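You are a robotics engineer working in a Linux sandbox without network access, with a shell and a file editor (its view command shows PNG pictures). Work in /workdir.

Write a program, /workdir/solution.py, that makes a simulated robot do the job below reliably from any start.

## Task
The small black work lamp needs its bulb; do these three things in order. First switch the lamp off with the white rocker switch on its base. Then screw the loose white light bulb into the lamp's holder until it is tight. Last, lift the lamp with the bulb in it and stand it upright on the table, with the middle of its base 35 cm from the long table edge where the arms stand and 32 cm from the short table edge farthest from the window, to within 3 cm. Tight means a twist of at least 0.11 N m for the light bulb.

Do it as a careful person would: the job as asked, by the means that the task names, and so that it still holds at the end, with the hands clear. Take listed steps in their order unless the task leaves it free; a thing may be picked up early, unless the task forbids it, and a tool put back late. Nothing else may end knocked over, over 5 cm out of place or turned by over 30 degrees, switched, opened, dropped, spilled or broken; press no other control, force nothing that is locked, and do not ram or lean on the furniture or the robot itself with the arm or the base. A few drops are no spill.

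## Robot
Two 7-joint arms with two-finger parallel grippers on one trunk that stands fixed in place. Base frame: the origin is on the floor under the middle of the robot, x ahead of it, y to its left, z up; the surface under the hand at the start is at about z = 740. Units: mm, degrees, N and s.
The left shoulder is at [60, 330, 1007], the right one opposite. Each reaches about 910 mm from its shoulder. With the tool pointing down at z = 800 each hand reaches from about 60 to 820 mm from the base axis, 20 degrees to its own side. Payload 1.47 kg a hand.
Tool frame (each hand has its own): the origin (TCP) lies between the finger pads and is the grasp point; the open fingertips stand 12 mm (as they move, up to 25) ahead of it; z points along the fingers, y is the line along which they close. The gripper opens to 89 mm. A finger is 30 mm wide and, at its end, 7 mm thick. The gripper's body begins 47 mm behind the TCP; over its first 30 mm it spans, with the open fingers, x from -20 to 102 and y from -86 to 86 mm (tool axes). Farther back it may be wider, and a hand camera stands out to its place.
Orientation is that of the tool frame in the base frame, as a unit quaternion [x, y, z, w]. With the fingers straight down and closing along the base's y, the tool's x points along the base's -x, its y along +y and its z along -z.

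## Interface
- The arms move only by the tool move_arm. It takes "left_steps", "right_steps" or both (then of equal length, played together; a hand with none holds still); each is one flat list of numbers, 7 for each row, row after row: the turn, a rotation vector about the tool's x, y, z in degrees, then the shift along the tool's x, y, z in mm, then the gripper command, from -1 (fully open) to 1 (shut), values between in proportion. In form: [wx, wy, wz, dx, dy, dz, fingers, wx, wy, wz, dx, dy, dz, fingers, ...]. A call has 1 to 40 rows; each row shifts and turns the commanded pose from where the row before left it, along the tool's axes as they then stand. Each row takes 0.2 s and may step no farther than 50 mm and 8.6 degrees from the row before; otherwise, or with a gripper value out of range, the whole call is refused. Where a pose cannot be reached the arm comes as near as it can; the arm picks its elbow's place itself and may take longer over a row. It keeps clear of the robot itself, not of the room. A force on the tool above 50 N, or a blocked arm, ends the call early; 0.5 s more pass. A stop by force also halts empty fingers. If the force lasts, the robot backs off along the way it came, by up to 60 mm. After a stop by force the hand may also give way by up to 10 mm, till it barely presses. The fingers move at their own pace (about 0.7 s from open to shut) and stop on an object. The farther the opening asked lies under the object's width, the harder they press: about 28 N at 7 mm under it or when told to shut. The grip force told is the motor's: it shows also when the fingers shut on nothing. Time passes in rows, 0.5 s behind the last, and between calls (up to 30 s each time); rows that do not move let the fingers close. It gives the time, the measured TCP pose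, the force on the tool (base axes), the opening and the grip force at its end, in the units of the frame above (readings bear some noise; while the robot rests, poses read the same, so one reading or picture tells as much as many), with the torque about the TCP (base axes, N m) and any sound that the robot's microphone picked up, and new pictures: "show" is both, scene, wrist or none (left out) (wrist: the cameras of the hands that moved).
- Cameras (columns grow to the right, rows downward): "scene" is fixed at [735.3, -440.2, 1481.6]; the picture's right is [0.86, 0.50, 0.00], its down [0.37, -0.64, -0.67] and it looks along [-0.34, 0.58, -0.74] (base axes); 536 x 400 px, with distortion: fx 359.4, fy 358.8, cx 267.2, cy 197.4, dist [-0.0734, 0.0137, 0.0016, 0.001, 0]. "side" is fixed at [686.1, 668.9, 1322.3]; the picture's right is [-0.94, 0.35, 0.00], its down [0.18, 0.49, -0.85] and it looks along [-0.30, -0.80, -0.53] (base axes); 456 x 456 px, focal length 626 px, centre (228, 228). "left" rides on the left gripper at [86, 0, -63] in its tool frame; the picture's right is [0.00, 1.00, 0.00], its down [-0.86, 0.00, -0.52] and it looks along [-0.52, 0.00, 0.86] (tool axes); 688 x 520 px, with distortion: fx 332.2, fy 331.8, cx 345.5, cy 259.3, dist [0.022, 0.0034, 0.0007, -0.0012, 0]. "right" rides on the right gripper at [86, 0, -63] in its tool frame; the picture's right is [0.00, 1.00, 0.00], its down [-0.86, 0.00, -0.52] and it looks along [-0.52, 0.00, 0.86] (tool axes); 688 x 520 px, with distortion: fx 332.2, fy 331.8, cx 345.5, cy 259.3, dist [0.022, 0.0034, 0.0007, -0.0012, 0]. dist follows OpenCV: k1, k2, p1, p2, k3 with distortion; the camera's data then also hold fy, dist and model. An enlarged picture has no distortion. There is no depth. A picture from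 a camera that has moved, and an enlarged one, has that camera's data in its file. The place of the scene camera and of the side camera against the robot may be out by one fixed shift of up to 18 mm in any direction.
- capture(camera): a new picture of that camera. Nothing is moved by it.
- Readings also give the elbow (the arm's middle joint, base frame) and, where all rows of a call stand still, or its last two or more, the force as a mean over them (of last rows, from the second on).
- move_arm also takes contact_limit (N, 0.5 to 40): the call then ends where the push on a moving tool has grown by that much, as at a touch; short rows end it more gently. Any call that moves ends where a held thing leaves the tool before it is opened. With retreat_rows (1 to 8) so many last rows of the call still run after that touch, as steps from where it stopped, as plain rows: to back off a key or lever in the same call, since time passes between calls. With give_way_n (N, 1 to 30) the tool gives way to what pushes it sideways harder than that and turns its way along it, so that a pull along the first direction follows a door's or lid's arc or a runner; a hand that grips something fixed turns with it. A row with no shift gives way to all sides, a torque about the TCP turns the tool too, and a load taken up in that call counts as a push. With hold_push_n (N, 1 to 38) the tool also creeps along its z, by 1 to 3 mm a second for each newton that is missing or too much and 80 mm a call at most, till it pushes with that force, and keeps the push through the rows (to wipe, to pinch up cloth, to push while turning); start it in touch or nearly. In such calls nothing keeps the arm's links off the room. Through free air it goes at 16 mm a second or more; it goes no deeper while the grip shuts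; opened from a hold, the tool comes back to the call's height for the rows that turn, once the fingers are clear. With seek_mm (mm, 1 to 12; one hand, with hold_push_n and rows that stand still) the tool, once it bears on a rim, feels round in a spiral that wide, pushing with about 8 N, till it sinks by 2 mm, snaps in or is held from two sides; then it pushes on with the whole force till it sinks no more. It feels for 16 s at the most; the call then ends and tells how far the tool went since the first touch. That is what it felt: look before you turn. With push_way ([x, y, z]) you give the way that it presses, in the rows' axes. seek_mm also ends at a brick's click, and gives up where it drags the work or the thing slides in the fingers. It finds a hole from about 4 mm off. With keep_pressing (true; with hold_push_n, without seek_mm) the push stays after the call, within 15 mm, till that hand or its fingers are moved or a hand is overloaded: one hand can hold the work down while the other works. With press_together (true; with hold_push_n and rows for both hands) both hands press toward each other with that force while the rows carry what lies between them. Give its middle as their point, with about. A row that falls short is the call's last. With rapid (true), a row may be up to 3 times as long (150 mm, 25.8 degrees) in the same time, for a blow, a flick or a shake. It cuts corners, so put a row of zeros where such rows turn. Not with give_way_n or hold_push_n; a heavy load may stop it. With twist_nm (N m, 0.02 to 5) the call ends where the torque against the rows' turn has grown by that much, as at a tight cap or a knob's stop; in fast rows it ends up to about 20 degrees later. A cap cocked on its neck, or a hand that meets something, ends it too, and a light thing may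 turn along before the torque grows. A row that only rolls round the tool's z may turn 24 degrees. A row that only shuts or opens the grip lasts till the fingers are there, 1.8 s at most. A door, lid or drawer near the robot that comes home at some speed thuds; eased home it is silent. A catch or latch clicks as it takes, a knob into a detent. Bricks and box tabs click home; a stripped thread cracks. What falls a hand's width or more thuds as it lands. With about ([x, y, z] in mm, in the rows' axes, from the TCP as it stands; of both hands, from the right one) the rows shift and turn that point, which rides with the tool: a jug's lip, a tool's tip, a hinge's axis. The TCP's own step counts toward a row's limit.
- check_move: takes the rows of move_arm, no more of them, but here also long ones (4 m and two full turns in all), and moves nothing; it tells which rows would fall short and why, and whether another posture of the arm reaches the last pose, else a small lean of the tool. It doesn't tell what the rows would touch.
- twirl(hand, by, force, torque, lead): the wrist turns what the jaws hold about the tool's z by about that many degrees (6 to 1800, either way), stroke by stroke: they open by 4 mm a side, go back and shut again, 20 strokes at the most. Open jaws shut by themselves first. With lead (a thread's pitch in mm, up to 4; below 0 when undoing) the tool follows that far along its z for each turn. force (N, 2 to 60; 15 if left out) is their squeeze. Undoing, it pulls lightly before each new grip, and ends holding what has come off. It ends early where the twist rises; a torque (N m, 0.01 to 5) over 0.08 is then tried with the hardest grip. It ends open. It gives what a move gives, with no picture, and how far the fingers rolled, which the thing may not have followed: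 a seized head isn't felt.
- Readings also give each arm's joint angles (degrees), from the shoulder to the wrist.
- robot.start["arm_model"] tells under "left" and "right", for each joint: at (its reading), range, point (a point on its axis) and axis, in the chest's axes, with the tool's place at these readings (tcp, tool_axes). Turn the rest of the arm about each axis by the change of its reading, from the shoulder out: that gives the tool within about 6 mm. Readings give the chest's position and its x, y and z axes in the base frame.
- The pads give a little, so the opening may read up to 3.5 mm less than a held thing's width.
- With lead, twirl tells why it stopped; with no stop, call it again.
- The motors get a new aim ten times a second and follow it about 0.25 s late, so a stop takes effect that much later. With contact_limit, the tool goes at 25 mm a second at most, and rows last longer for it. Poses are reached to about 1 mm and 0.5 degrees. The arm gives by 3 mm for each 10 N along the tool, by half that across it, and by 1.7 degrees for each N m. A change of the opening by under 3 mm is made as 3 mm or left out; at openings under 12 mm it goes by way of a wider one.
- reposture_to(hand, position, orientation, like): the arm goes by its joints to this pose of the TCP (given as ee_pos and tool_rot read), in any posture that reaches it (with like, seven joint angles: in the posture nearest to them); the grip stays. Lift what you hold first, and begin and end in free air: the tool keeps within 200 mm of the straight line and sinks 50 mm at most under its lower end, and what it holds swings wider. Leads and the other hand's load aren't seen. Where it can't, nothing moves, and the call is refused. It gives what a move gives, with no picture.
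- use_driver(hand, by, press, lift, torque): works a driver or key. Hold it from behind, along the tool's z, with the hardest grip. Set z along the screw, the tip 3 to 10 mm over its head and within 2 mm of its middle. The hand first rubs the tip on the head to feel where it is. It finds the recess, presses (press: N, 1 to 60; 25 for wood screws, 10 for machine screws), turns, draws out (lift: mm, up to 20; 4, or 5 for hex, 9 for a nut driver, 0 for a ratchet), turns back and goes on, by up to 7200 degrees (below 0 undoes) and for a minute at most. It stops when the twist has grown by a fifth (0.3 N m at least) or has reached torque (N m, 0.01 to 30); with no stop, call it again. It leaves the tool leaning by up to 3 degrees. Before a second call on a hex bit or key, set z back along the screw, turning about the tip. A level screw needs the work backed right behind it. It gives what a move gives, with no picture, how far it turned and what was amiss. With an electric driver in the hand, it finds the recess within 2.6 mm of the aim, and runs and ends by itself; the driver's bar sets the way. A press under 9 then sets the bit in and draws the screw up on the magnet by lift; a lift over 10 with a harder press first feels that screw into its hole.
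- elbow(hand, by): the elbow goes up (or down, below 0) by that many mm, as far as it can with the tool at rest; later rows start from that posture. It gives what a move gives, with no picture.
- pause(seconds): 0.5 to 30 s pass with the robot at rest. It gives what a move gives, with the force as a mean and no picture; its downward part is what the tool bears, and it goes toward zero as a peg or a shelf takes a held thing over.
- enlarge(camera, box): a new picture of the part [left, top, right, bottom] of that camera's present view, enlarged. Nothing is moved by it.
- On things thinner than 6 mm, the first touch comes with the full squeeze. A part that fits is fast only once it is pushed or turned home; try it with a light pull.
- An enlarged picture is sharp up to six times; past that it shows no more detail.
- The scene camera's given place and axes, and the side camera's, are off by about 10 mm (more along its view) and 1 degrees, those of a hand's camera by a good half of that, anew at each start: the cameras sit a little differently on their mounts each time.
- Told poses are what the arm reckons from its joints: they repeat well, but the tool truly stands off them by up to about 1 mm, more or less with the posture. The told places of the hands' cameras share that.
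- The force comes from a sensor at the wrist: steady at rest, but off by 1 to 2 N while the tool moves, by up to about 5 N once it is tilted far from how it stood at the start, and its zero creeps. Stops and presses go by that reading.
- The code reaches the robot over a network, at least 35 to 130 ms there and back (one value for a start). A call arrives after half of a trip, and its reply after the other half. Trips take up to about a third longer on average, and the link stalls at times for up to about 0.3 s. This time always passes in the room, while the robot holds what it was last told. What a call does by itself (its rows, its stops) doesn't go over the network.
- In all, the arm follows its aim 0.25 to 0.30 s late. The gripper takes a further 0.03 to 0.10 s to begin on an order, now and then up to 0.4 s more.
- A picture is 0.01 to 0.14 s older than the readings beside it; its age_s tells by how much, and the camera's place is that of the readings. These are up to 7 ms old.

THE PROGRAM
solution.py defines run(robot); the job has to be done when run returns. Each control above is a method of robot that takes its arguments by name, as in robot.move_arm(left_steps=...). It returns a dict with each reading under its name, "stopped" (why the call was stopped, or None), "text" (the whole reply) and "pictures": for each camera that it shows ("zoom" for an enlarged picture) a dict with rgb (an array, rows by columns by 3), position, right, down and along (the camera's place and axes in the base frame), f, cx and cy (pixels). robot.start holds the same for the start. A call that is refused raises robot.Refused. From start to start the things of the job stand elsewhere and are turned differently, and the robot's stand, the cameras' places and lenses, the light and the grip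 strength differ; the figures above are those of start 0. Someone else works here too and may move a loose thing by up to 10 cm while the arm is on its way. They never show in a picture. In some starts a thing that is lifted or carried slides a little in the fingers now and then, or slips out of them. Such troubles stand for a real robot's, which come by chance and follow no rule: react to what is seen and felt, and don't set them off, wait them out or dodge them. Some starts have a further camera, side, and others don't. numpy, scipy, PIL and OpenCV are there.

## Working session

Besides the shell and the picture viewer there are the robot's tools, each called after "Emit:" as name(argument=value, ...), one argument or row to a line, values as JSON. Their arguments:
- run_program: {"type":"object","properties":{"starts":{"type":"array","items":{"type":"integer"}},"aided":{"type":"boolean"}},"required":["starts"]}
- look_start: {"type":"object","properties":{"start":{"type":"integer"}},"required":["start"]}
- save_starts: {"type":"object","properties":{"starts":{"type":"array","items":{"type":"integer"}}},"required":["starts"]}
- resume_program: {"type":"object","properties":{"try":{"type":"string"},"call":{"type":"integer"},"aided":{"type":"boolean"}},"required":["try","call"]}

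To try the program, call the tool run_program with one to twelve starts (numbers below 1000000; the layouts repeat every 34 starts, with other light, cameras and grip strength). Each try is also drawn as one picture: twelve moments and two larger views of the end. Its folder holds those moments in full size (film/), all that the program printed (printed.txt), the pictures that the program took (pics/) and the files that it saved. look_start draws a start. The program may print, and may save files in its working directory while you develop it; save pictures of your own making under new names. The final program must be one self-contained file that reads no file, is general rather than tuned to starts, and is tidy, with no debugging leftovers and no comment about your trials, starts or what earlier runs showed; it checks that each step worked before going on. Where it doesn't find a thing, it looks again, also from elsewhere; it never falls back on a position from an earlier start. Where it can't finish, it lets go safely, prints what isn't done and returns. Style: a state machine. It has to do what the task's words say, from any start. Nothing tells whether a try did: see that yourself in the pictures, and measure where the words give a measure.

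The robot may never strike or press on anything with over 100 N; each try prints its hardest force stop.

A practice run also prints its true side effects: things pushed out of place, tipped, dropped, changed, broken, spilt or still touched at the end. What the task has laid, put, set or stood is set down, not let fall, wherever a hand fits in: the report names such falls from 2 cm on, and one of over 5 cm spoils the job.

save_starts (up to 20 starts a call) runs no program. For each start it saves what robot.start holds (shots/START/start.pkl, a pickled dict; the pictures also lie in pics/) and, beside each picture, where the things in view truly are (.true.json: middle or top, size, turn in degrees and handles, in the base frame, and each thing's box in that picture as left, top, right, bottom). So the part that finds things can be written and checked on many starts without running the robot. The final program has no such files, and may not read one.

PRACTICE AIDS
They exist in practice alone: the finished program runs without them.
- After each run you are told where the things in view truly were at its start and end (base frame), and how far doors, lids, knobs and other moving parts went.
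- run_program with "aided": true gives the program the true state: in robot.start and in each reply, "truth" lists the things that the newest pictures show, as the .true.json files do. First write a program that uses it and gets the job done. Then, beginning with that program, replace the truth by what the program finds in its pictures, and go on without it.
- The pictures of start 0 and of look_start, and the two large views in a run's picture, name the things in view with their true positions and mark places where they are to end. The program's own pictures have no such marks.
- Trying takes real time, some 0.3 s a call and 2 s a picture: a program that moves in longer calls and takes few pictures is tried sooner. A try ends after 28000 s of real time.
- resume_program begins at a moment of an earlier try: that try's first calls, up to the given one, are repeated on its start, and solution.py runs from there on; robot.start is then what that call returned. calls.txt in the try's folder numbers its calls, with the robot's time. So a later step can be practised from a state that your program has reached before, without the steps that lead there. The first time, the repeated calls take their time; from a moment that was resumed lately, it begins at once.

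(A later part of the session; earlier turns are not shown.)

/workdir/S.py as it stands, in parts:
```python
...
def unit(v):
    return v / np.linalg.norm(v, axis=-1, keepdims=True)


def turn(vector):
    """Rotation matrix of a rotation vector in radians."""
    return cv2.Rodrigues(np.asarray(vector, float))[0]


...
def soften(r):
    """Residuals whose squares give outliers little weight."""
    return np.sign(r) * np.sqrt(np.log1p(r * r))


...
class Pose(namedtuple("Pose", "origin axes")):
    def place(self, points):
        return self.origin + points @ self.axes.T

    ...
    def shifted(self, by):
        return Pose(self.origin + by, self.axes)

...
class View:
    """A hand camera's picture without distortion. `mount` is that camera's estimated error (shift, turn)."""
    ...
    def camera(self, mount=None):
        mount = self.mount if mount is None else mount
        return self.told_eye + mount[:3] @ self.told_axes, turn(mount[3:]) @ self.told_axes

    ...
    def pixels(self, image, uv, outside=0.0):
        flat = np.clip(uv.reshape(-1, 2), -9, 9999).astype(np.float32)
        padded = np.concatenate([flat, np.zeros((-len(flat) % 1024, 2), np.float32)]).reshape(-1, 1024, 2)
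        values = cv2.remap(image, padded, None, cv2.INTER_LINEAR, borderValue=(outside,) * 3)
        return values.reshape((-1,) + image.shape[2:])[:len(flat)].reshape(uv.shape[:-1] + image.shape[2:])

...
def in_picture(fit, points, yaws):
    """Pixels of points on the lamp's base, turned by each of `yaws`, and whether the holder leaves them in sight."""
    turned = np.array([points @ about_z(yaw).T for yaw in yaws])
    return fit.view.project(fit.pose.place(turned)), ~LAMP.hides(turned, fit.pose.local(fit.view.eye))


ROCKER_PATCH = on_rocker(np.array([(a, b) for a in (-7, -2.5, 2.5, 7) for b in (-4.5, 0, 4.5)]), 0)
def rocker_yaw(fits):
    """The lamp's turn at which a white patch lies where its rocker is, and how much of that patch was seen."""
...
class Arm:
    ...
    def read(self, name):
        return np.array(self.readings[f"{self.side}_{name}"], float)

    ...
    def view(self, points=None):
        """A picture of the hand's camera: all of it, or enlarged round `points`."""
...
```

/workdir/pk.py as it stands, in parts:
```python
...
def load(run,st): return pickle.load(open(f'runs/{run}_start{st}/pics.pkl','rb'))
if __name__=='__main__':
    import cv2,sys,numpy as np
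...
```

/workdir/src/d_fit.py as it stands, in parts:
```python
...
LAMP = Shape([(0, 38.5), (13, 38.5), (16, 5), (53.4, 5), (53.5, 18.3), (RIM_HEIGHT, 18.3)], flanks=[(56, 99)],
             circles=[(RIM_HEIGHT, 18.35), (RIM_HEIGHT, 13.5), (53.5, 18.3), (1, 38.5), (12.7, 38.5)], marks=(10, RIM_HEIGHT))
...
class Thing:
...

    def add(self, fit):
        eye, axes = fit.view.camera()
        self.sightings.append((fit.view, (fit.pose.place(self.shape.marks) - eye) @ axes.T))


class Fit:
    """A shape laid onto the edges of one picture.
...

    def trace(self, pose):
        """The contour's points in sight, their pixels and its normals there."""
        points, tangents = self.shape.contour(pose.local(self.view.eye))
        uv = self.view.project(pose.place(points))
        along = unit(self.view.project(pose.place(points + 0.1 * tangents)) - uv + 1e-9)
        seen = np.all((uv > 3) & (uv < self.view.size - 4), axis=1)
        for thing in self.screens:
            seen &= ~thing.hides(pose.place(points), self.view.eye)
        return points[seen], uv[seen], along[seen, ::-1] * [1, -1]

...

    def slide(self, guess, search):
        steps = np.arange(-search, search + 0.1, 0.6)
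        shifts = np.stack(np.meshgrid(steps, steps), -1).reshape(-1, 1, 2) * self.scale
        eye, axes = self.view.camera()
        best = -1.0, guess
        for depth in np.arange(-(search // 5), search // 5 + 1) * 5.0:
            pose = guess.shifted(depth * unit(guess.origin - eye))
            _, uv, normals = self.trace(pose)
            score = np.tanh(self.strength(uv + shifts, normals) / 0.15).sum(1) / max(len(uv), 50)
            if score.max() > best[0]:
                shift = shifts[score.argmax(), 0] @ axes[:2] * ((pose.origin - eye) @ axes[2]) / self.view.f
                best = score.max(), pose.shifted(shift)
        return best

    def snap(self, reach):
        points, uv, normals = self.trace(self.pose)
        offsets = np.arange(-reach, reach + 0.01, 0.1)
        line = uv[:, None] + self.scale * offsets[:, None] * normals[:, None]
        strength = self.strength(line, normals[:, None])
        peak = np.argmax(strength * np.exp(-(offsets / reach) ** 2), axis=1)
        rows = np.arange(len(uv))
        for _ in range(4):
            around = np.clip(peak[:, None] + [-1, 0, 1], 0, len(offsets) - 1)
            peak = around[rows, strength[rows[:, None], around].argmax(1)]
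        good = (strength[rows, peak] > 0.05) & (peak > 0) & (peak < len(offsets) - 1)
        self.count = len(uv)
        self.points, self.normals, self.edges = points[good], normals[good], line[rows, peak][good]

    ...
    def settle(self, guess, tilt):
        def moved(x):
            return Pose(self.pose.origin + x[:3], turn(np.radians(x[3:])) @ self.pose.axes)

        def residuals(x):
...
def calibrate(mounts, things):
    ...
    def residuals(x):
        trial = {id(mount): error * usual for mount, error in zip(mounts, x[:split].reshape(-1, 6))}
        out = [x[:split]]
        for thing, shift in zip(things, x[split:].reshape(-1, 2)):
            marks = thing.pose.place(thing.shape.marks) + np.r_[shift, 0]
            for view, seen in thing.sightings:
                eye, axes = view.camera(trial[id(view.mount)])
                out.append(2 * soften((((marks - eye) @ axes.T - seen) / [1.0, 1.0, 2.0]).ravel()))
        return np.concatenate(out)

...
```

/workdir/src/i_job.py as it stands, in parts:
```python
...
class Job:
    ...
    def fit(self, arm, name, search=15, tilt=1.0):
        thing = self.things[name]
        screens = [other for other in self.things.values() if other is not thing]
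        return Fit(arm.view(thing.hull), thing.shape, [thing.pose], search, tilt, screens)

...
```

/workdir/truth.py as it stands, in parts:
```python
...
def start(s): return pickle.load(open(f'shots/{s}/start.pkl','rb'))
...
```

```bash
cd /workdir; cat src/i_job.py harness.py build.sh lg.py
```

```text
# ---------------------------------------------------------------- the job

UPRIGHT = np.eye(3)
PUSH, TWIST_AIM, TWIST_ENOUGH = 7.0, 0.18, 0.14
HOLDER_GRIP_HEIGHT, LAMP_LIFT = 78.0, 30.0
Stroke = namedtuple("Stroke", "arm lean side span")


def looking(arm, target, side, dip, distance, roll):
    """The option of looking down at `target` from azimuth `side`, the camera rolled about its line of sight."""
    sight = -heading(side) * np.cos(np.radians(dip)) - UP * np.sin(np.radians(dip))
    axes = turn(np.radians(roll) * sight) @ leaning(side, CAMERA_DIP - dip)
    return Option(arm, [Pose(target - distance * sight - axes @ CAMERA_PLACE, axes)])


class Job:
    """Each state is a method that does one step, checks it, and gives the next state."""

    def __init__(self, robot):
        readings = dict(robot.start)
        self.arms = [Arm(robot, readings, side) for side in ("left", "right")]
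        self.planner = Planner(self.arms)
        self.things = self.planner.things
        self.overview = [View(readings["pictures"][arm.side], arm.mount) for arm in self.arms]
        for view in self.overview:
            self.planner.room.add(view)
        self.sighted, self.looks = [], Counter()
        self.switched_off = self.tight = self.placed = False
        self.yaw = self.stroke = self.held = self.arm = None
        self.presses = 0

    def run(self):
        state, visits = self.survey, Counter()
        while state:
            visits[state] += 1
            try:
                state = state()
            except Trouble as trouble:
                print(f"{state.__name__}: {trouble}")
                break

    # ---- seeing

    @property
    def lamp(self):
        return self.things["lamp"]

    @property
    def bulb(self):
        return self.things["bulb"]

    def expect(self, name, pose):
        self.things[name] = Thing(LAMP if name == "lamp" else BULB, pose)
        self.planner.room.leave_out(pose.origin, 50 if name == "lamp" else 40)

    def fit(self, arm, name, search=15, tilt=1.0):
        thing = self.things[name]
        screens = [other for other in self.things.values() if other is not thing]
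        return Fit(arm.view(thing.hull), thing.shape, [thing.pose], search, tilt, screens)

    def observe(self, arm, name):
        """Measures a thing that rests on the table from where the hand is; gives the fit, or None if it isn't in sight."""
        fit = self.fit(arm, name)
        if fit.support < 0.6:
            return None
        thing = self.things[name]
        shift = (fit.pose.origin - thing.pose.origin) * [1, 1, 0]
        if self.looks[arm] >= 2 and np.linalg.norm(shift) > 3:
            self.expect(name, thing.pose.shifted(shift))
            thing = self.things[name]
        if not thing.sightings:
            self.sighted.append(thing)
        thing.add(fit)
        self.looks[arm] += 1
        calibrate([arm.mount for arm in self.arms], self.sighted)
        return fit

    def look(self, arms, name, sides):
        target = self.things[name].hull.mean(0)
        options = [looking(arm, target, side, dip, distance, roll) for distance in (240, 300) for side in sides
                   for dip in (50, 58) for roll in (0, 30, -30) for arm in arms]
        arm = self.planner.approach(options, OPEN, margins=(20, 25, 25)).arm
        self.planner.room.add(arm.view())
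        return self.observe(arm, name)

    def goal(self):
        edges = table_edge(self.overview, 180, (-150, 200), (-420, -100)), table_edge(self.overview, 90, (-560, -320), (100, 520))
        if None in edges:
            raise Trouble("the table's edges were not found")
        (long_normal, long_edge), (short_normal, short_edge) = edges
        return on_table(np.linalg.solve([long_normal, short_normal], [long_edge - FROM_LONG_EDGE, short_edge - FROM_SHORT_EDGE]))

    # ---- states

    def survey(self):
        views = []
        for (x, y, lean), arm in itertools.product(((300, 170, -15), (450, 160, 8)), self.arms):
            pose = Pose(on_table((x, y * np.sign(arm.shoulder[1])), 335), leaning(180, lean))
            self.planner.approach([Option(arm, [pose])], OPEN, alone=False)
            views.append(arm.view())
            self.planner.room.add(views[-1])
        self.overview += views
        views = self.overview
        foot, _ = best_place([lamp_likeness(view, GRID, False) for view in views])
        self.expect("lamp", Pose(foot, UPRIGHT))
        foot, _ = best_place([globe_likeness(view, GRID + CAP_DEPTH * UP) for view in views])
        self.expect("bulb", Pose(foot + CAP_DEPTH * UP, UPRIGHT))
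        return self.find_switch

    def find_switch(self):
        fits = []
        for arm, sides in zip(self.arms, ((115, 185), (245, 175))):
            for side in sides:
                fits.append(self.look([arm], "lamp", side + np.array([0, 15, -15, 30, -30])))
        if None in fits:
            raise Trouble("the lamp was not where it seemed to be")
        reading = read_rocker(fits)
        if not reading:
            raise Trouble("the switch was not seen")
        self.yaw = reading[0]
        return self.press_switch

    def press_options(self):
        """Tool poses in which the lowest edge of the shut fingertips holds the rocker's outer end down, best first."""
        base = Pose(self.lamp.pose.origin, about_z(self.yaw))
        spot, ahead, beside = base.place(on_rocker([(5.3, 0), (6.3, 0), (5.3, 1)], ROCKER_OFF))
        normal = np.cross(ahead - spot, beside - spot)
        tip = np.array([(x, y, fingertip_reach(SHUT)) for x in (-15, 15) for y in (-6.5, 6.5)])
        backs = tip * [0.55, 2, 1] - 8 * UP
        poses, costs = [], []
        for side, lean, roll in itertools.product(range(0, 360, 20), (20, 30, 40, 50), range(-180, 180, 30)):
            axes = leaning(side, lean, roll)
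            heights = tip @ axes.T @ normal
            weights = np.exp(heights.min() - heights)
            if (backs @ axes.T @ normal).min() > heights.min() + 2:
                poses.append(Pose(spot - axes @ (weights @ tip / weights.sum()), axes))
                costs.append(lean / 60 - 0.3 * np.cos(np.radians(side - 180)) - 0.2 * min(weights.sum(), 2))
        body = gripper_points(SHUT)
        body = body[body[:, 2] < 5]
        room, things, _ = np.minimum(*(self.planner.gaps([pose.shifted(up * UP) for pose in poses], body) for up in (0, 15)))
        merit = np.minimum(room, 45) / 25 + np.minimum(things, 13) / 5 - costs
        return [Option(arm, [poses[k].shifted(40 * UP), poses[k]])
                for k in np.argsort(-merit) if things[k] >= 5 for arm in self.arms]

    def press_switch(self):
        arm, (hover, pressed), _ = self.planner.approach(self.press_options(), SHUT, margins=(10, 2, 6))
        arm.go([pressed.shifted(9 * UP)], 15)
        arm.settle(pressed.shifted(9 * UP))
        arm.move([arm.pose.shifted(-22 * UP)], 2, contact_limit=(14, 25, 38)[min(self.presses, 2)])
        self.presses += 1
        arm.move([hover], 15)
        self.arm = arm
        self.expect("lamp", self.lamp.pose)
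        return self.check_switch

    def check_switch(self):
        sides = sorted(range(90, 271, 15), key=lambda side: abs(abs(wrap(side - self.yaw)) - 70))
        fit = self.look([self.arm], "lamp", sides[:4])
        reading = fit and read_rocker([fit])
        if not reading:
            raise Trouble("the switch was not seen")
        self.yaw, offness = reading
        self.switched_off = offness > 0
        return self.pick_bulb if self.switched_off else self.press_switch

    def strokes(self, arms):
        """Swings of a leaning hand about the lamp's axis that are clear of the room, best first."""
        sides, found = np.arange(60, 301, 10), []
        for lean in (20, 30):
            poses = [Pose(self.lamp.pose.origin + SEATED * UP, leaning(side, lean)) for side in sides]
            room = self.planner.gaps(poses, gripper_points(AJAR))[0]
            for arm, span, k in itertools.product(arms, (120, 90, 60, 40), range(len(sides))):
                if k >= span // 10:
                    middle = wrap(sides[k] - span / 2 - azimuth(arm.shoulder - self.lamp.pose.origin))
                    merit = min(room[k - span // 10:k + 1].min(), 40) / 20 + span / 100 - lean / 50 - abs(middle) / 300
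                    found.append((merit - np.linalg.norm(arm.shoulder - self.lamp.pose.origin) / 1000, Stroke(arm, lean, sides[k], span)))
        return [stroke for _, stroke in sorted(found, key=lambda entry: -entry[0])]

    def swing(self, stroke, height):
        globe = self.lamp.pose.origin + height * UP
        return [Pose(globe, leaning(stroke.side - turned, stroke.lean)) for turned in (0, stroke.span)]

    def pick_options(self):
        for stroke in self.strokes(self.arms):
            if not any(self.planner.can_work(Option(stroke.arm, self.swing(stroke, SEATED)), joints)
                       for joints in stroke.arm.postures(self.swing(stroke, SEATED)[0])):
                continue
            for side in stroke.side - np.array([30, 0, 60]):
                grasp = Pose(self.bulb.pose.origin, leaning(side, stroke.lean))
                lifted = Pose(on_table(grasp.origin, RIM_HEIGHT + CAP_DEPTH + 25), grasp.axes)
                yield Option(stroke.arm, [grasp.shifted(-75 * grasp.axes[:, 2]), grasp, lifted], stroke)

    def pick_bulb(self):
        arm, (before, grasp, lifted), self.stroke = self.planner.approach(self.pick_options(), AJAR)
        if not self.observe(arm, "bulb"):
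            raise Trouble("the bulb was not seen")
        grasp = Pose(self.bulb.pose.origin, grasp.axes)
        arm.go([grasp.shifted(-45 * grasp.axes[:, 2])], 20)
        arm.settle(grasp.shifted(-45 * grasp.axes[:, 2]))
        arm.go([grasp], 12)
        arm.settle(grasp)
        if abs(arm.grip(SHUT) - 2 * GLOBE_RADIUS) > 5:
            raise Trouble("the bulb is not between the fingers")
        self.arm = arm
        self.held = Pose(np.zeros(3), arm.pose.axes.T @ self.bulb.pose.axes)
        del self.things["bulb"]
        self.planner.load = self.held.place(BULB.hull)
        arm.go([Pose(np.r_[grasp.origin[:2], lifted.origin[2]], grasp.axes)], 20)
        return self.insert_bulb

    def see_held(self, view):
        tool = self.arm.pose
        guess = Pose(tool.place(self.held.origin), tool.axes @ self.held.axes)
        fit = Fit(view, BULB, [guess], 5, tilt=5.0)
        if fit.support < 0.5:
            raise Trouble("the bulb was not seen in the hand")
        self.held = Pose(tool.local(fit.pose.origin), tool.axes.T @ fit.pose.axes)
        self.planner.load = self.held.place(BULB.hull)
        return Thing(BULB, fit.pose)

    def holding(self, globe, side):
        """The tool pose that has the held bulb upright with its globe at `globe`, and the camera at azimuth `side`."""
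        down = -self.held.axes[:, 2]
        outward = unit(CAMERA_PLACE - (CAMERA_PLACE @ down) * down)
        axes = about_z(side) @ np.array([outward, np.cross(-down, outward), -down])
        return Pose(globe - axes @ self.held.origin, axes)

    def insert_bulb(self):
        arm, hover_height = self.arm, RIM_HEIGHT + CAP_DEPTH + 6
        self.see_held(arm.view(arm.pose.place(self.planner.load)))
        foot = self.lamp.pose.origin
        options = [Option(arm, [self.holding(foot + (hover_height + 18) * UP, stroke.side),
                                self.holding(foot + INSERTED * UP, stroke.side),
                                self.holding(foot + INSERTED * UP, stroke.side - stroke.span)], stroke)
                   for stroke in [self.stroke, *self.strokes([arm])]]
        self.stroke = self.planner.approach(options, 2 * GLOBE_RADIUS, step=25).detail
        mouth = foot + RIM_HEIGHT * UP
        for _ in range(4):
            hover = self.holding(on_table(mouth, hover_height), self.stroke.side)
            arm.go([hover], 10, 4)
            arm.settle(hover)
            view = arm.view(np.r_[self.lamp.hull, arm.pose.place(self.planner.load)])
            bulb = self.see_held(view)
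            lamp = Fit(view, LAMP, [self.lamp.pose], 10, screens=[bulb])
            if lamp.support < 0.5:
                raise Trouble("the holder was not seen")
            cap = bulb.pose.place(-CAP_DEPTH * UP)
            mouth = lamp.pose.place(RIM_HEIGHT * UP)
            if np.linalg.norm((cap - mouth)[:2]) < 0.7 and bulb.pose.axes[2, 2] > np.cos(np.radians(1.5)):
                break
        arm.move([arm.pose.shifted(-32 * UP)], 2, contact_limit=6)
        depth = TABLE_Z + RIM_HEIGHT + CAP_DEPTH - arm.pose.place(self.held.origin)[2]
        if depth < 14:
            raise Trouble(f"the cap went only {depth:.0f} mm into the holder")
        return self.screw_bulb

    def twist(self, arm, degrees, rate, limit):
        """Turns the held bulb clockwise and follows its thread down; gives how far it went."""
        start, axis = arm.pose, arm.pose.place(self.held.origin)
        angles = np.linspace(0, degrees, int(np.ceil(degrees / rate)) + 1)[1:]
        arm.move([start.turned(-a, axis).shifted(-a / 360 * PITCH * UP) for a in angles], angle=8.5, twist_nm=limit)
        return -np.degrees(turn_vector(arm.pose.axes @ start.axes.T)[2])

    def screw_bulb(self):
        arm, stroke = self.arm, self.stroke
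        zero = 0.0
        total = 0.0
        while total < 1300:
            turned = self.twist(arm, stroke.span, 6, 0.08)
            twist = arm.wrench()[1][2] - zero
            while 0.05 < twist < TWIST_AIM - 0.015 and turned < stroke.span - 3:
                turned += self.twist(arm, min(30, stroke.span - turned), 1.5, max(TWIST_AIM - twist - 0.015, 0.02))
                twist = arm.wrench()[1][2] - zero
            total += turned
            held_twist = arm.wrench()[1][2]
            globe = arm.pose.place(self.held.origin)
            arm.grip(AJAR)
            self.planner.load = np.zeros((0, 3))
            if held_twist - arm.wrench()[1][2] > TWIST_ENOUGH:
                self.expect("bulb", Pose(globe, UPRIGHT))
                self.tight = True
                arm.go([arm.pose.shifted(-70 * arm.pose.axes[:, 2])], 20)
                return self.move_lamp
            height = max(INSERTED - total / 360 * PITCH, SEATED)
            start = Pose(on_table(globe, height), leaning(stroke.side, stroke.lean))
            arm.go([start])
            arm.settle(start)
            force, torque = arm.wrench()
            zero = torque[2]
            if abs(arm.grip(SHUT) - 2 * GLOBE_RADIUS) > 5:
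                raise Trouble("the bulb is not between the fingers")
            self.held = Pose(np.zeros(3), arm.pose.axes.T)
            arm.move([arm.pose.shifted(-8 * UP)], 1, contact_limit=PUSH - 2)
        raise Trouble("the bulb does not get tight")

    def carry_options(self, goal):
        foot = self.lamp.pose.origin
        sides = sorted(range(100, 261, 10), key=lambda side: abs(side - 180))
        for side, lean, arm in itertools.product(sides, (55, 65), self.arms):
            take, put = (Pose(place + HOLDER_GRIP_HEIGHT * UP, leaning(side, lean)) for place in (foot, goal))
            yield Option(arm, [take.shifted(80 * heading(side)), take, take.shifted(LAMP_LIFT * UP),
                               put.shifted(LAMP_LIFT * UP), put, put.shifted(80 * heading(side))])

    def move_lamp(self):
        goal = self.goal()
        arm, (before, take, _, above, put, after), _ = self.planner.approach(self.carry_options(goal), AJAR)
        fit = self.fit(arm, "lamp")
        take = Pose(on_table(fit.pose.place(HOLDER_GRIP_HEIGHT * UP), HOLDER_GRIP_HEIGHT), take.axes)
        arm.go([take], 15)
        arm.settle(take)
        if abs(arm.grip(SHUT) - 36.5) > 4:
            raise Trouble("the holder is not between the fingers")
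        arm.go([take.shifted(LAMP_LIFT * UP)], 8)
        arm.wrench()
        stopped = arm.move([above], 5, 2, contact_limit=4)
        arm.wrench()
        if stopped:
            print("carry:", stopped)
        arm.move([arm.pose.shifted(-(LAMP_LIFT + 8) * UP)], 2, contact_limit=4)
        arm.wrench()
        arm.grip(AJAR)
        foot = on_table(arm.pose.origin)
        arm.go([arm.pose.shifted(after.origin - put.origin)], 15)
        self.expect("lamp", Pose(foot, UPRIGHT))
        self.expect("bulb", Pose(foot + SEATED * UP, UPRIGHT))
        self.fit(arm, "lamp")
        self.planner.park(arm)
        return None


def run(robot):
    Job(robot).run()


# ======== development harness (not part of the final program)
import pickle as _pk, time as _time, traceback as _tb
_LOG=open('log.txt','w'); _PICS=[]; _T={}; _S={}
def _f(x,n=1):
    return '['+' '.join(f'{v:.{n}f}' for v in np.ravel(x))+']'
def _log(*a): print(*a,file=_LOG,flush=True)
class _Proxy:
    def __init__(s,r): s._r=r; s.start=r.start; s.Refused=r.Refused; s.n=0; s._truth(r.start)
    def _truth(s,r):
        t=r.get('truth')
        if isinstance(t,dict): t=t.get('things',t)
        for x in t or []:
            old=_T.get(x['name']); _T[x['name']]=x
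            if x['name'] in('work lamp','light bulb') and (old is None or np.linalg.norm(np.subtract(old['centre'],x['centre']))>1.5 or old['tilt']!=x['tilt'] or abs(old['yaw']-x['yaw'])>3): _log('  TRUTH',x['name'],x['centre'],'yaw',x['yaw'],'tilt',x['tilt'])
            if x['name']=='lamp switch' and (old is None or old['now']!=x['now']): _log('  TRUTH switch',x['now'])
    def __getattr__(s,name):
        def f(**kw):
            s.n+=1
            try: r=getattr(s._r,name)(**kw)
            except s._r.Refused as e: _log('  REFUSED',name,str(e)[:300]); raise
            h='left' if 'left_steps' in kw or kw.get('hand')=='left' or kw.get('camera')=='left' else 'right' if name!='pause' else _S.get('h','right')
            _S['h']=h
            if name not in('capture','enlarge'):
                n=len(kw.get(h+'_steps',[]))//7
                _log(f" c{s.n} {name[:5]} {h[0]} n{n}",*(f'{k[:5]}={v:.2f}' for k,v in kw.items() if k in('contact_limit','twist_nm')),f"t{r['clock']:.0f}",_f(r[h+'_ee_pos']),'F'+_f(r[h+'_force']),'T'+_f(r[h+'_ft_torque'],3),f"w{r[h+'_width']}",'q'+_f(r[h+'_joint angles'],0),('STOP '+r['stopped'][:110]) if r['stopped'] else '',*[f'{k}={v}' for k,v in r.items() if 'sound' in k or 'hear' in k])
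            s._truth(r)
            for c,p in r.get('pictures',{}).items():
                q={k:v for k,v in p.items() if k!='rgb'}; q['png']=cv2.imencode('.jpg',p['rgb'][...,::-1],[cv2.IMWRITE_JPEG_QUALITY,97])[1]
                _PICS.append(dict(q,cam=c,src=h,call=s.n,truth=dict(_T),state=_S.get('state'),mounts=[a.mount.copy() for a in _S['job'].arms]))
            return r
        return f
def _hook(cls,name,after):
    g=getattr(cls,name)
    def f(self,*a,**k):
        r=g(self,*a,**k); after(self,r,*a); return r
    f.__name__=name; setattr(cls,name,f)
def _state(name):
    g=getattr(Job,name)
    def f(self):
        _S['state']=name; _log('==',name,'cpu%.0f'%_time.process_time()); return g(self)
    f.__name__=name; setattr(Job,name,f)
for _n in [n for n in vars(Job) if n in _STATES]: _state(_n)
def _fitlog(s,r,*a):
    _log('  fit','LAMP' if s.shape is LAMP else 'BULB',_f(s.pose.origin),'ax'+_f(np.degrees(s.pose.axes[:2,2])),'sup%.2f/%d'%(s.support,s.count),'pic',len(_PICS)-1)
    _PICS[-1].setdefault('fits',[]).append((s.trace(s.pose)[1],s.edges))
_hook(Fit,'__init__',_fitlog)
_hook(Job,'observe',lambda s,r,arm,name,*a:_log('  obs',name,_f(s.things[name].pose.origin),'mount',_f(arm.mount[:3])))
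_hook(Job,'goal',lambda s,r:_log('  goal',_f(r)))
_hook(Planner,'approach',lambda s,r,*a:_log('  option',r.arm.side,'lean%.0f side%.0f cam%.0f'%(np.degrees(np.arccos(np.clip(-r.poses[0].axes[2,2],-1,1))),azimuth(-r.poses[0].axes[:,2])%360,azimuth(r.poses[0].axes[:,0])%360),r.detail and r.detail[1:],'gaps',_f(np.min(s.gaps(r.poses,gripper_points(r.arm.opening)),axis=1),0),'cpu%.0f'%_time.process_time()))
_rr=read_rocker
def read_rocker(fits):
    r=_rr(fits); _log('  rocker',r and _f(r,2)); return r
_print=print
def run(robot):
    job=Job(_Proxy(robot)); _S['job']=job
    try: job.run()
    except Exception: _log(_tb.format_exc()); print(_tb.format_exc()[-400:])
    finally:
        _pk.dump(_PICS,open('pics.pkl','wb'))
        if getattr(job.planner.room,'heights',None) is not None: np.save('heights.npy',job.planner.room.heights)
#!/bin/bash
cd /workdir; cat src/*.py > S.py
if [ "$1" = final ]; then cp S.py solution.py; else
ST=$(python - <<'P'
import re
s=open('/workdir/src/i_job.py').read(); s=s[s.index('# ---- states'):]
print([n for n in re.findall(r'def (\w+)\(self\):',s) if not n.endswith('options')])
P
)
(cat S.py; echo "_STATES=$ST"; cat harness.py) > solution.py; fi
python -c "import solution"
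import sys,glob,re
d=sorted(glob.glob(f'runs/{sys.argv[1]}_start{sys.argv[2]}'))[0]
o=sys.argv[3] if len(sys.argv)>3 else ''
L=open(glob.glob(d+'/**/log.txt',recursive=True)[0]).read().split('\n')
if len(sys.argv)>4: L=eval('L['+sys.argv[4]+']')
for l in L:
    if 'c' not in o and l.startswith(' c') and not('STOP' in l and 's' in o): continue
    if 'q' not in o: l=re.sub(r' q\[[^\]]*\]','',l)
    if 't' not in o: l=re.sub(r' T\[\S+ \S+ ',' Tz[',l)
    print(l[:200])
```

```bash
cd /workdir; cat > vf.py <<'E'
# vf.py RUN START idx[,idx..] [cols] [width] -> v/a.png
import sys,glob,pickle,cv2,numpy as np
def load(run,start):
    d=sorted(glob.glob(f'runs/{run}_start{start}'))[0]
    P=pickle.load(open(glob.glob(d+'/**/pics.pkl',recursive=True)[0],'rb'))
    for p in P: p['rgb']=cv2.imdecode(p['png'],1)[...,::-1].copy()
    return P
def draw(p,fits=True):
    im=p['rgb'][...,::-1].copy()
    if fits:
        for uv,ed in p.get('fits',[]):
            for u in uv: cv2.circle(im,tuple(np.round(u).astype(int)),1,(0,0,255),-1)
            for u in ed: cv2.circle(im,tuple(np.round(u).astype(int)),1,(0,255,0),-1)
    return im
def sheet(ims,cols,w,out='v/a.png'):
    ims=[cv2.resize(i,(w,int(w*i.shape[0]/i.shape[1])),interpolation=cv2.INTER_AREA) for i in ims]
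    h=max(i.shape[0] for i in ims); ims=[np.pad(i,((0,h-i.shape[0]),(0,0),(0,0))) for i in ims]
    while len(ims)%cols: ims.append(np.zeros_like(ims[0]))
    cv2.imwrite(out,np.vstack([np.hstack(ims[k:k+cols]) for k in range(0,len(ims),cols)]))
if __name__=='__main__':
    P=load(sys.argv[1],sys.argv[2])
    idx=range(len(P)) if sys.argv[3]=='all' else [int(i) for i in sys.argv[3].split(',')]
    cols=int(sys.argv[4]) if len(sys.argv)>4 else 2; w=int(sys.argv[5]) if len(sys.argv)>5 else 600
    ims=[]
    for i in idx:
        im=draw(P[i],len(sys.argv)<7); cv2.putText(im,f"{i} {P[i]['state']} c{P[i]['call']}",(5,22),0,0.7,(0,255,255),2); ims.append(im)
    sheet(ims,cols,w)
E
python vf.py 013 3 5,7,9,11
```

```text
(no output)
```

View /workdir/v/a.png

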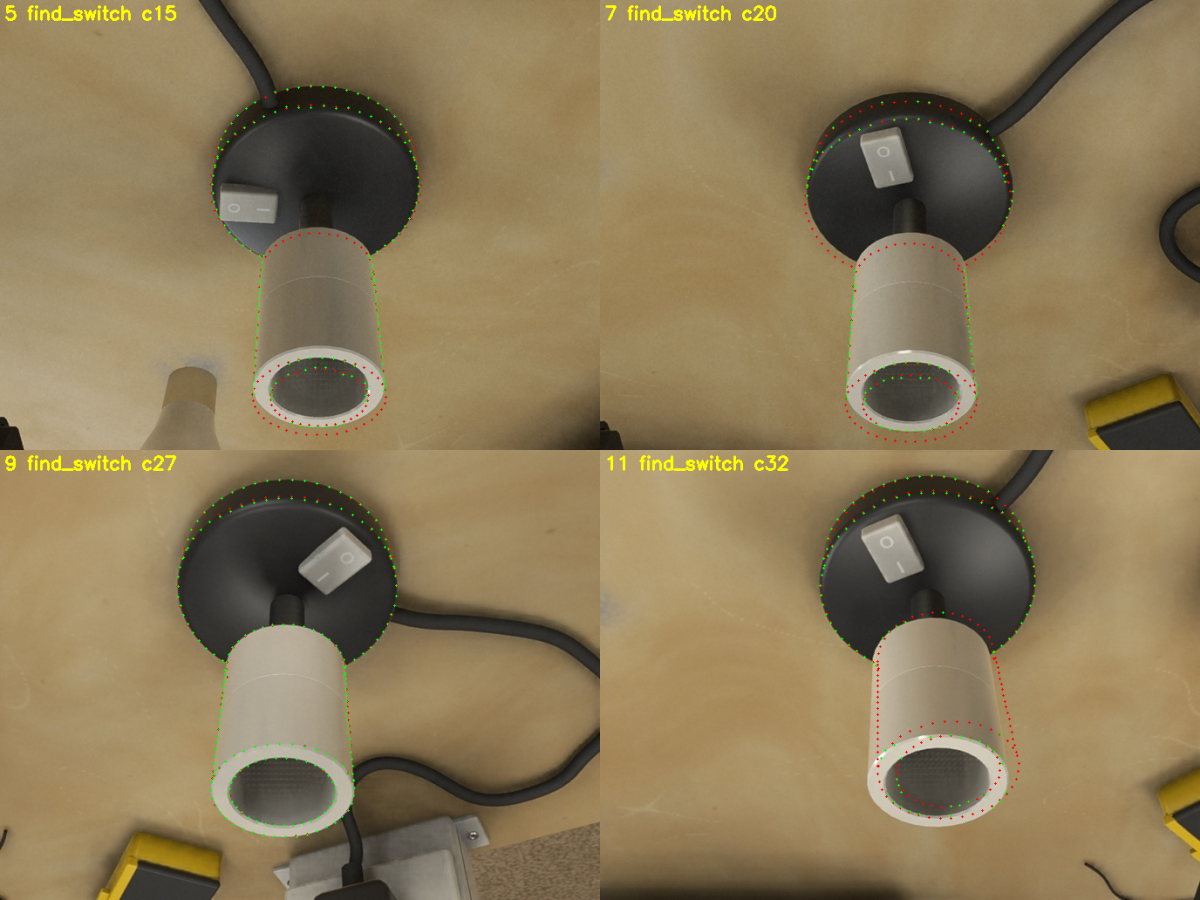

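```bash
cd /workdir; python - <<'E'
s=open('src/d_fit.py').read()
old=s[s.index("    def slide(self"):s.index("    def snap(self")]
new='''    def slide(self, guess, search):
        steps = np.arange(-search, search + 0.1, 0.6)
        shifts = np.stack(np.meshgrid(steps, steps), -1).reshape(-1, 1, 2)
        eye, axes = self.view.camera()
        best = -1.0, guess
        for farther in np.arange(-(search // 4), search // 4 + 1) * 4.0:
            pose = guess.shifted(farther * unit(guess.origin - eye))
            points, uv, normals = self.trace(pose)
            depth = (pose.place(points) - eye) @ axes[2]
            strength = self.strength(uv + self.view.f * shifts / depth[:, None], normals)
            score = np.tanh(strength / 0.15).sum(1) / max(len(uv), 50)
            if score.max() > best[0]:
                best = score.max(), pose.shifted(shifts[score.argmax(), 0] @ axes[:2])
        return best

'''
open('src/d_fit.py','w').write(s.replace(old,new))
E
./build.sh; cat > u1.py <<'E'
import sys,time; from S import *; from vf import load
P=load('013','3'); rng=np.random.default_rng(0)
for i in (5,7,9,11):
    v=View(P[i],np.zeros(6)); out=[]
    for k in range(6):
        g=Pose(np.array([599,89,740.])+np.r_[rng.uniform(-8,8,2),0],np.eye(3)); t=time.time()
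        f=Fit(v,LAMP,[g],20); out.append('%s %.2f'%(np.round(f.pose.origin-[599,89,740],1),f.support))
    print(i,*out,'%.2fs'%(time.time()-t))
E
python u1.py
```

```text
5 [ 6.3 -7.1  2.7] 0.98 [ 6.3 -7.   2.7] 0.97 [ 6.3 -7.   2.7] 0.98 [ 6.3 -7.   2.7] 0.97 [ 6.3 -7.   2.7] 0.98 [ 6.3 -7.   2.7] 0.98 0.68s
7 [9.  2.6 2.6] 0.88 [9.  2.6 2.6] 0.87 [9.  2.6 2.7] 0.88 [8.9 2.6 2.7] 0.88 [9.  2.6 2.6] 0.87 [9.  2.6 2.6] 0.87 0.74s
9 [ -2.8 -14.9   5.4] 0.91 [ -2.8 -14.9   5.4] 0.91 [ -2.8 -15.    5.4] 0.90 [ -2.9 -15.    5.4] 0.90 [ -2.8 -14.9   5.4] 0.91 [ -2.8 -14.9   5.4] 0.90 0.68s
11 [-13.8   0.    5.7] 0.92 [-13.8  -0.    5.7] 0.92 [-13.8  -0.    5.7] 0.92 [-13.8   0.    5.7] 0.92 [-13.8   0.    5.7] 0.92 [-13.8   0.    5.7] 0.92 0.63s
```

```bash
cd /workdir; sed -i 's/def fit(self, arm, name, search=15/def fit(self, arm, name, search=20/' src/i_job.py; ./build.sh
```

```text
(no output)
```

Emit:
run_program(
  starts=[3],
  aided=true,
)

```text
start 3: the program ran to its end; ended at 64 s after 32 calls; force stops 0; side effects: none; picture: runs/014_start3/film.png
truly, at the start (base frame, mm): lamp switch middle [577.0, 79.0, 758.0], turned to 10.0 degrees (shut -10.0, open 10.0); work lamp middle [599.0, 89.0, 790.0], turned -70.0 degrees; table corner top [630.0, -70.0, 740.0], turned -90.0 degrees; lamp plug middle [630.0, 234.0, 806.0], turned 0.0 degrees; light bulb middle [600.0, -50.0, 792.0], turned -90.0 degrees; lamp cord middle [557.0, 195.0, 746.0]; memory stick middle [627.0, -140.0, 744.0], turned -10.0 degrees; memory stick middle [635.0, -171.0, 744.0], turned -1.0 degrees; memory stick middle [627.0, -201.0, 744.0], turned 8.0 degrees; fan speed button middle [817.0, -64.0, 1073.0], slid to -0.0 (shut 0.0, open 2.0); reset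 button middle [822.0, -87.0, 1074.0], slid to -0.0 (shut 0.0, open 2.0); power button middle [821.0, -33.0, 1073.0], slid to -0.0 (shut 0.0, open 2.0)
truly, at the end (base frame, mm): lamp switch middle [577.0, 79.0, 758.0], turned to 10.0 degrees (shut -10.0, open 10.0); work lamp middle [599.0, 89.0, 790.0], turned -70.0 degrees; table corner top [630.0, -70.0, 740.0], turned -90.0 degrees; lamp plug middle [630.0, 234.0, 806.0], turned 0.0 degrees; light bulb middle [600.0, -50.0, 792.0], turned -90.0 degrees; lamp cord middle [557.0, 195.0, 746.0]; bit case lid middle [749.0, 236.0, 759.0], turned to -0.0 degrees (shut 0.0, open 150.0); bit case middle [748.0, 236.0, 748.0], turned -50.0 degrees; memory stick middle [627.0, -140.0, 744.0], turned -10.0 degrees; memory stick middle [635.0, -171.0, 744.0], turned -1.0 degrees; power button middle [821.0, -33.0, 1073.0], slid to -0.0 (shut 0.0, open 2.0); cable tie middle [815.0, 211.0, 742.0], turned -90.0 degrees; memory stick middle [627.0, -201.0, 744.0], turned 8.0 degrees; fan speed button middle [817.0, -64.0, 1073.0], slid to -0.0 (shut 0.0, open 2.0); reset button middle [822.0, -87.0, 1074.0], slid to -0.0 (shut 0.0, open 2.0); screwdriver middle [955.0, 231.0, 754.0], turned 62.0 degrees
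truly, parts that move: lamp switch turns from -10 (shut) to 10 (open) degrees: 10 at the start, 10 to 10 on the way, 10 at the end; fan speed button slides from 0 (shut) to 2 (open) mm: -0 at the start, -0 to -0 on the way, -0 at the end; reset button slides from 0 (shut) to 2 (open) mm: -0 at the start, -0 to -0 on the way, -0 at the end; power button slides from 0 (shut) to 2 (open) mm: -0 at the start, -0 to -0 on the way, -0 at the end; bit case lid turns from 0 (shut) to 150 (open) degrees: -0 at the start, -0 to -0 on the way, -0 at the end; tester switch turns from -10 (shut) to 10 (open) degrees: -10 at the start, -10 to -10 on the way, -10 at the end; speed dial turns from 0 (shut) to 270 (open) degrees: 0 at the start, 0 to 0 on the way, 0 at the end; socket plate turns from 0 (shut) to 110 (open) degrees: -0 at the start, -0 to -0 on the way, -0 at the end
find_switch: the switch was not seen
```

```bash
cd /workdir; python lg.py 014 3; cat > u2.py <<'E'
import sys,time; from S import *; from vf import load
P=load('014','3'); fits=[]
for i in (5,7,9,11):
    v=View(P[i],np.zeros(6)); f=Fit(v,LAMP,[Pose(np.array([599,89,740.]),np.eye(3))],20); fits.append(f)
    uv,seen=in_picture(f,ROCKER_PATCH,[200.])
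    print(i,np.round(np.median(v.pixels(v.light,uv)),2),np.round(np.median(v.pixels(v.blueness,uv)),2),rocker_yaw([f]))
print(rocker_yaw(fits))
E
python u2.py
```

```text
  TRUTH switch 10.0
  TRUTH work lamp [599.0, 89.0, 790.0] yaw -70.0 tilt 0
  TRUTH light bulb [600.0, -50.0, 792.0] yaw -90.0 tilt 0
== survey cpu1
  option left lean15 side360 cam180 None gaps [189 150 320] cpu1
  option right lean15 side360 cam180 None gaps [198 150 320] cpu1
  option left lean8 side180 cam180 None gaps [234 150 321] cpu2
  option right lean8 side180 cam180 None gaps [249 150 321] cpu2
== find_switch cpu3
  option left lean9 side115 cam115 None gaps [67 77 160] cpu3
  fit LAMP [605.1 82.1 742.4] ax[-0.4 0.2] sup0.95/203 pic 5
  obs lamp [604.6 81.4 740.0] mount [-0.0 -0.3 2.3]
  option left lean9 side185 cam185 None gaps [121 77 160] cpu5
  fit LAMP [608.8 91.3 740.1] ax[-0.2 -0.1] sup0.89/203 pic 7
  obs lamp [599.7 89.1 740.0] mount [-1.0 -6.5 -3.6]
  option right lean9 side245 cam245 None gaps [129 72 160] cpu6
  fit LAMP [596.3 74.5 745.1] ax[-0.1 0.1] sup0.92/203 pic 9
  obs lamp [599.7 89.0 740.0] mount [2.5 7.0 13.1]
  option right lean9 side175 cam175 None gaps [112 77 160] cpu8
  fit LAMP [600.1 90.6 740.3] ax[-0.2 -0.1] sup0.94/202 pic 11
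  obs lamp [600.3 89.3 740.0] mount [1.9 7.5 13.6]
  rocker None

5 0.15 0.39 (np.float64(201.0), np.float64(0.8538524100374696))
7 0.17 0.41 (np.float64(198.0), np.float64(0.8486532405890092))
9 0.1 0.39 (np.float64(201.0), np.float64(0.9278186997553498))
11 0.19 0.41 (np.float64(201.0), np.float64(0.8495397045270704))
(np.float64(201.0), np.float64(3.4737618280408924))
```

```bash
cd /workdir; python - <<'E'
s=open('src/d_fit.py').read()
s=s.replace('''
    def add(self, fit):
        eye, axes = fit.view.camera()
        self.sightings.append((fit.view, (fit.pose.place(self.shape.marks) - eye) @ axes.T))
''','')
s=s.replace('''    def trace(self, pose):
''','''    @property
    def pose(self):
        """Kept relative to the camera, so that it follows when the camera's calibration gets better."""
        eye, axes = self.view.camera()
        return Pose(eye + self.relative.origin @ axes, axes.T @ self.relative.axes)

    @pose.setter
    def pose(self, pose):
        eye, axes = self.view.camera()
        self.relative = Pose(axes @ (pose.origin - eye), axes @ pose.axes)

    def trace(self, pose):
''')
s=s.replace('''        def moved(x):
            return Pose(self.pose.origin + x[:3], turn(np.radians(x[3:])) @ self.pose.axes)
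''','''        start = self.pose

        def moved(x):
            return Pose(start.origin + x[:3], turn(np.radians(x[3:])) @ start.axes)
''')
s=s.replace('''            for view, seen in thing.sightings:
                eye, axes = view.camera(trial[id(view.mount)])
                out.append(2 * soften((((marks - eye) @ axes.T - seen) / [1.0, 1.0, 2.0]).ravel()))
''','''            for fit in thing.sightings:
                eye, axes = fit.view.camera(trial[id(fit.view.mount)])
                misses = (marks - eye) @ axes.T - fit.relative.place(thing.shape.marks)
                out.append(2 * soften((misses / [1.0, 1.0, 2.0]).ravel()))
''')
open('src/d_fit.py','w').write(s)
s=open('src/i_job.py').read()
s=s.replace("thing.add(fit)","thing.sightings.append(fit)")
open('src/i_job.py','w').write(s)
E
./build.sh; python u2.py
```

```text
5 0.15 0.39 (np.float64(201.0), np.float64(0.8539408619286136))
7 0.16 0.41 (np.float64(198.0), np.float64(0.847963861935066))
9 0.1 0.39 (np.float64(201.0), np.float64(0.9278906373178932))
11 0.19 0.41 (np.float64(201.0), np.float64(0.848160723292755))
(np.float64(201.0), np.float64(3.474849682836024))
```

Emit:
run_program(
  starts=[3],
  aided=true,
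)

```text
start 3: the program ran to its end; ended at 931 s after 734 calls; force stops 0; side effects: bulb is still touched; picture: runs/015_start3/film.png
truly, at the start (base frame, mm): lamp switch middle [577.0, 79.0, 758.0], turned to 10.0 degrees (shut -10.0, open 10.0); work lamp middle [599.0, 89.0, 790.0], turned -70.0 degrees; table corner top [630.0, -70.0, 740.0], turned -90.0 degrees; lamp plug middle [630.0, 234.0, 806.0], turned 0.0 degrees; light bulb middle [600.0, -50.0, 792.0], turned -90.0 degrees; lamp cord middle [557.0, 195.0, 746.0]; memory stick middle [627.0, -140.0, 744.0], turned -10.0 degrees; memory stick middle [635.0, -171.0, 744.0], turned -1.0 degrees; memory stick middle [627.0, -201.0, 744.0], turned 8.0 degrees; fan speed button middle [817.0, -64.0, 1073.0], slid to -0.0 (shut 0.0, open 2.0); reset button middle [822.0, -87.0, 1074.0], slid to -0.0 (shut 0.0, open 2.0); power button middle [821.0, -33.0, 1073.0], slid to -0.0 (shut 0.0, open 2.0)
truly, at the end (base frame, mm): lamp switch middle [605.0, 221.0, 759.0], turned to -10.0 degrees (shut -10.0, open 10.0); work lamp middle [590.0, 202.0, 791.0], turned 134.0 degrees; table corner top [630.0, -70.0, 740.0], turned -90.0 degrees; light bulb middle [591.0, 202.0, 868.0], turned 144.0 degrees; lamp plug middle [630.0, 234.0, 806.0], turned 1.0 degrees; lamp cord middle [600.0, 204.0, 750.0]; bit case lid middle [749.0, 236.0, 759.0], turned to -0.0 degrees (shut 0.0, open 150.0); bit case middle [748.0, 236.0, 748.0], turned -50.0 degrees; cable tie middle [815.0, 211.0, 742.0], turned -90.0 degrees; front spare board slot left latch middle [583.0, -610.0, 796.0], turned to 35.0 degrees (shut 0.0, open 35.0); rear spare board slot left latch middle [597.0, -615.0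, 797.0], turned to 0.0 degrees (shut 0.0, open 35.0); speed dial middle [664.0, -404.0, 777.0], turned to 0.0 degrees (shut 0.0, open 270.0); processor middle [600.0, -515.0, 746.0], turned -82.0 degrees; chip tray middle [600.0, -515.0, 743.0], turned -82.0 degrees; tester switch middle [662.0, -355.0, 771.0], turned to -10.0 degrees (shut -10.0, open 10.0); screwdriver middle [955.0, 231.0, 754.0], turned 62.0 degrees
truly, parts that move: lamp switch turns from -10 (shut) to 10 (open) degrees: 10 at the start, -10 to 10 on the way, -10 at the end; fan speed button slides from 0 (shut) to 2 (open) mm: -0 at the start, -0 to -0 on the way, -0 at the end; reset button slides from 0 (shut) to 2 (open) mm: -0 at the start, -0 to -0 on the way, -0 at the end; power button slides from 0 (shut) to 2 (open) mm: -0 at the start, -0 to -0 on the way, -0 at the end; bit case lid turns from 0 (shut) to 150 (open) degrees: -0 at the start, -0 to -0 on the way, -0 at the end; tester switch turns from -10 (shut) to 10 (open) degrees: -10 at the start, -10 to -10 on the way, -10 at the end; speed dial turns from 0 (shut) to 270 (open) degrees: 0 at the start, 0 to 0 on the way, 0 at the end; socket plate turns from 0 (shut) to 110 (open) degrees: -0 at the start, -0 to -0 on the way, -0 at the end
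screw_bulb: the bulb does not get tight
```

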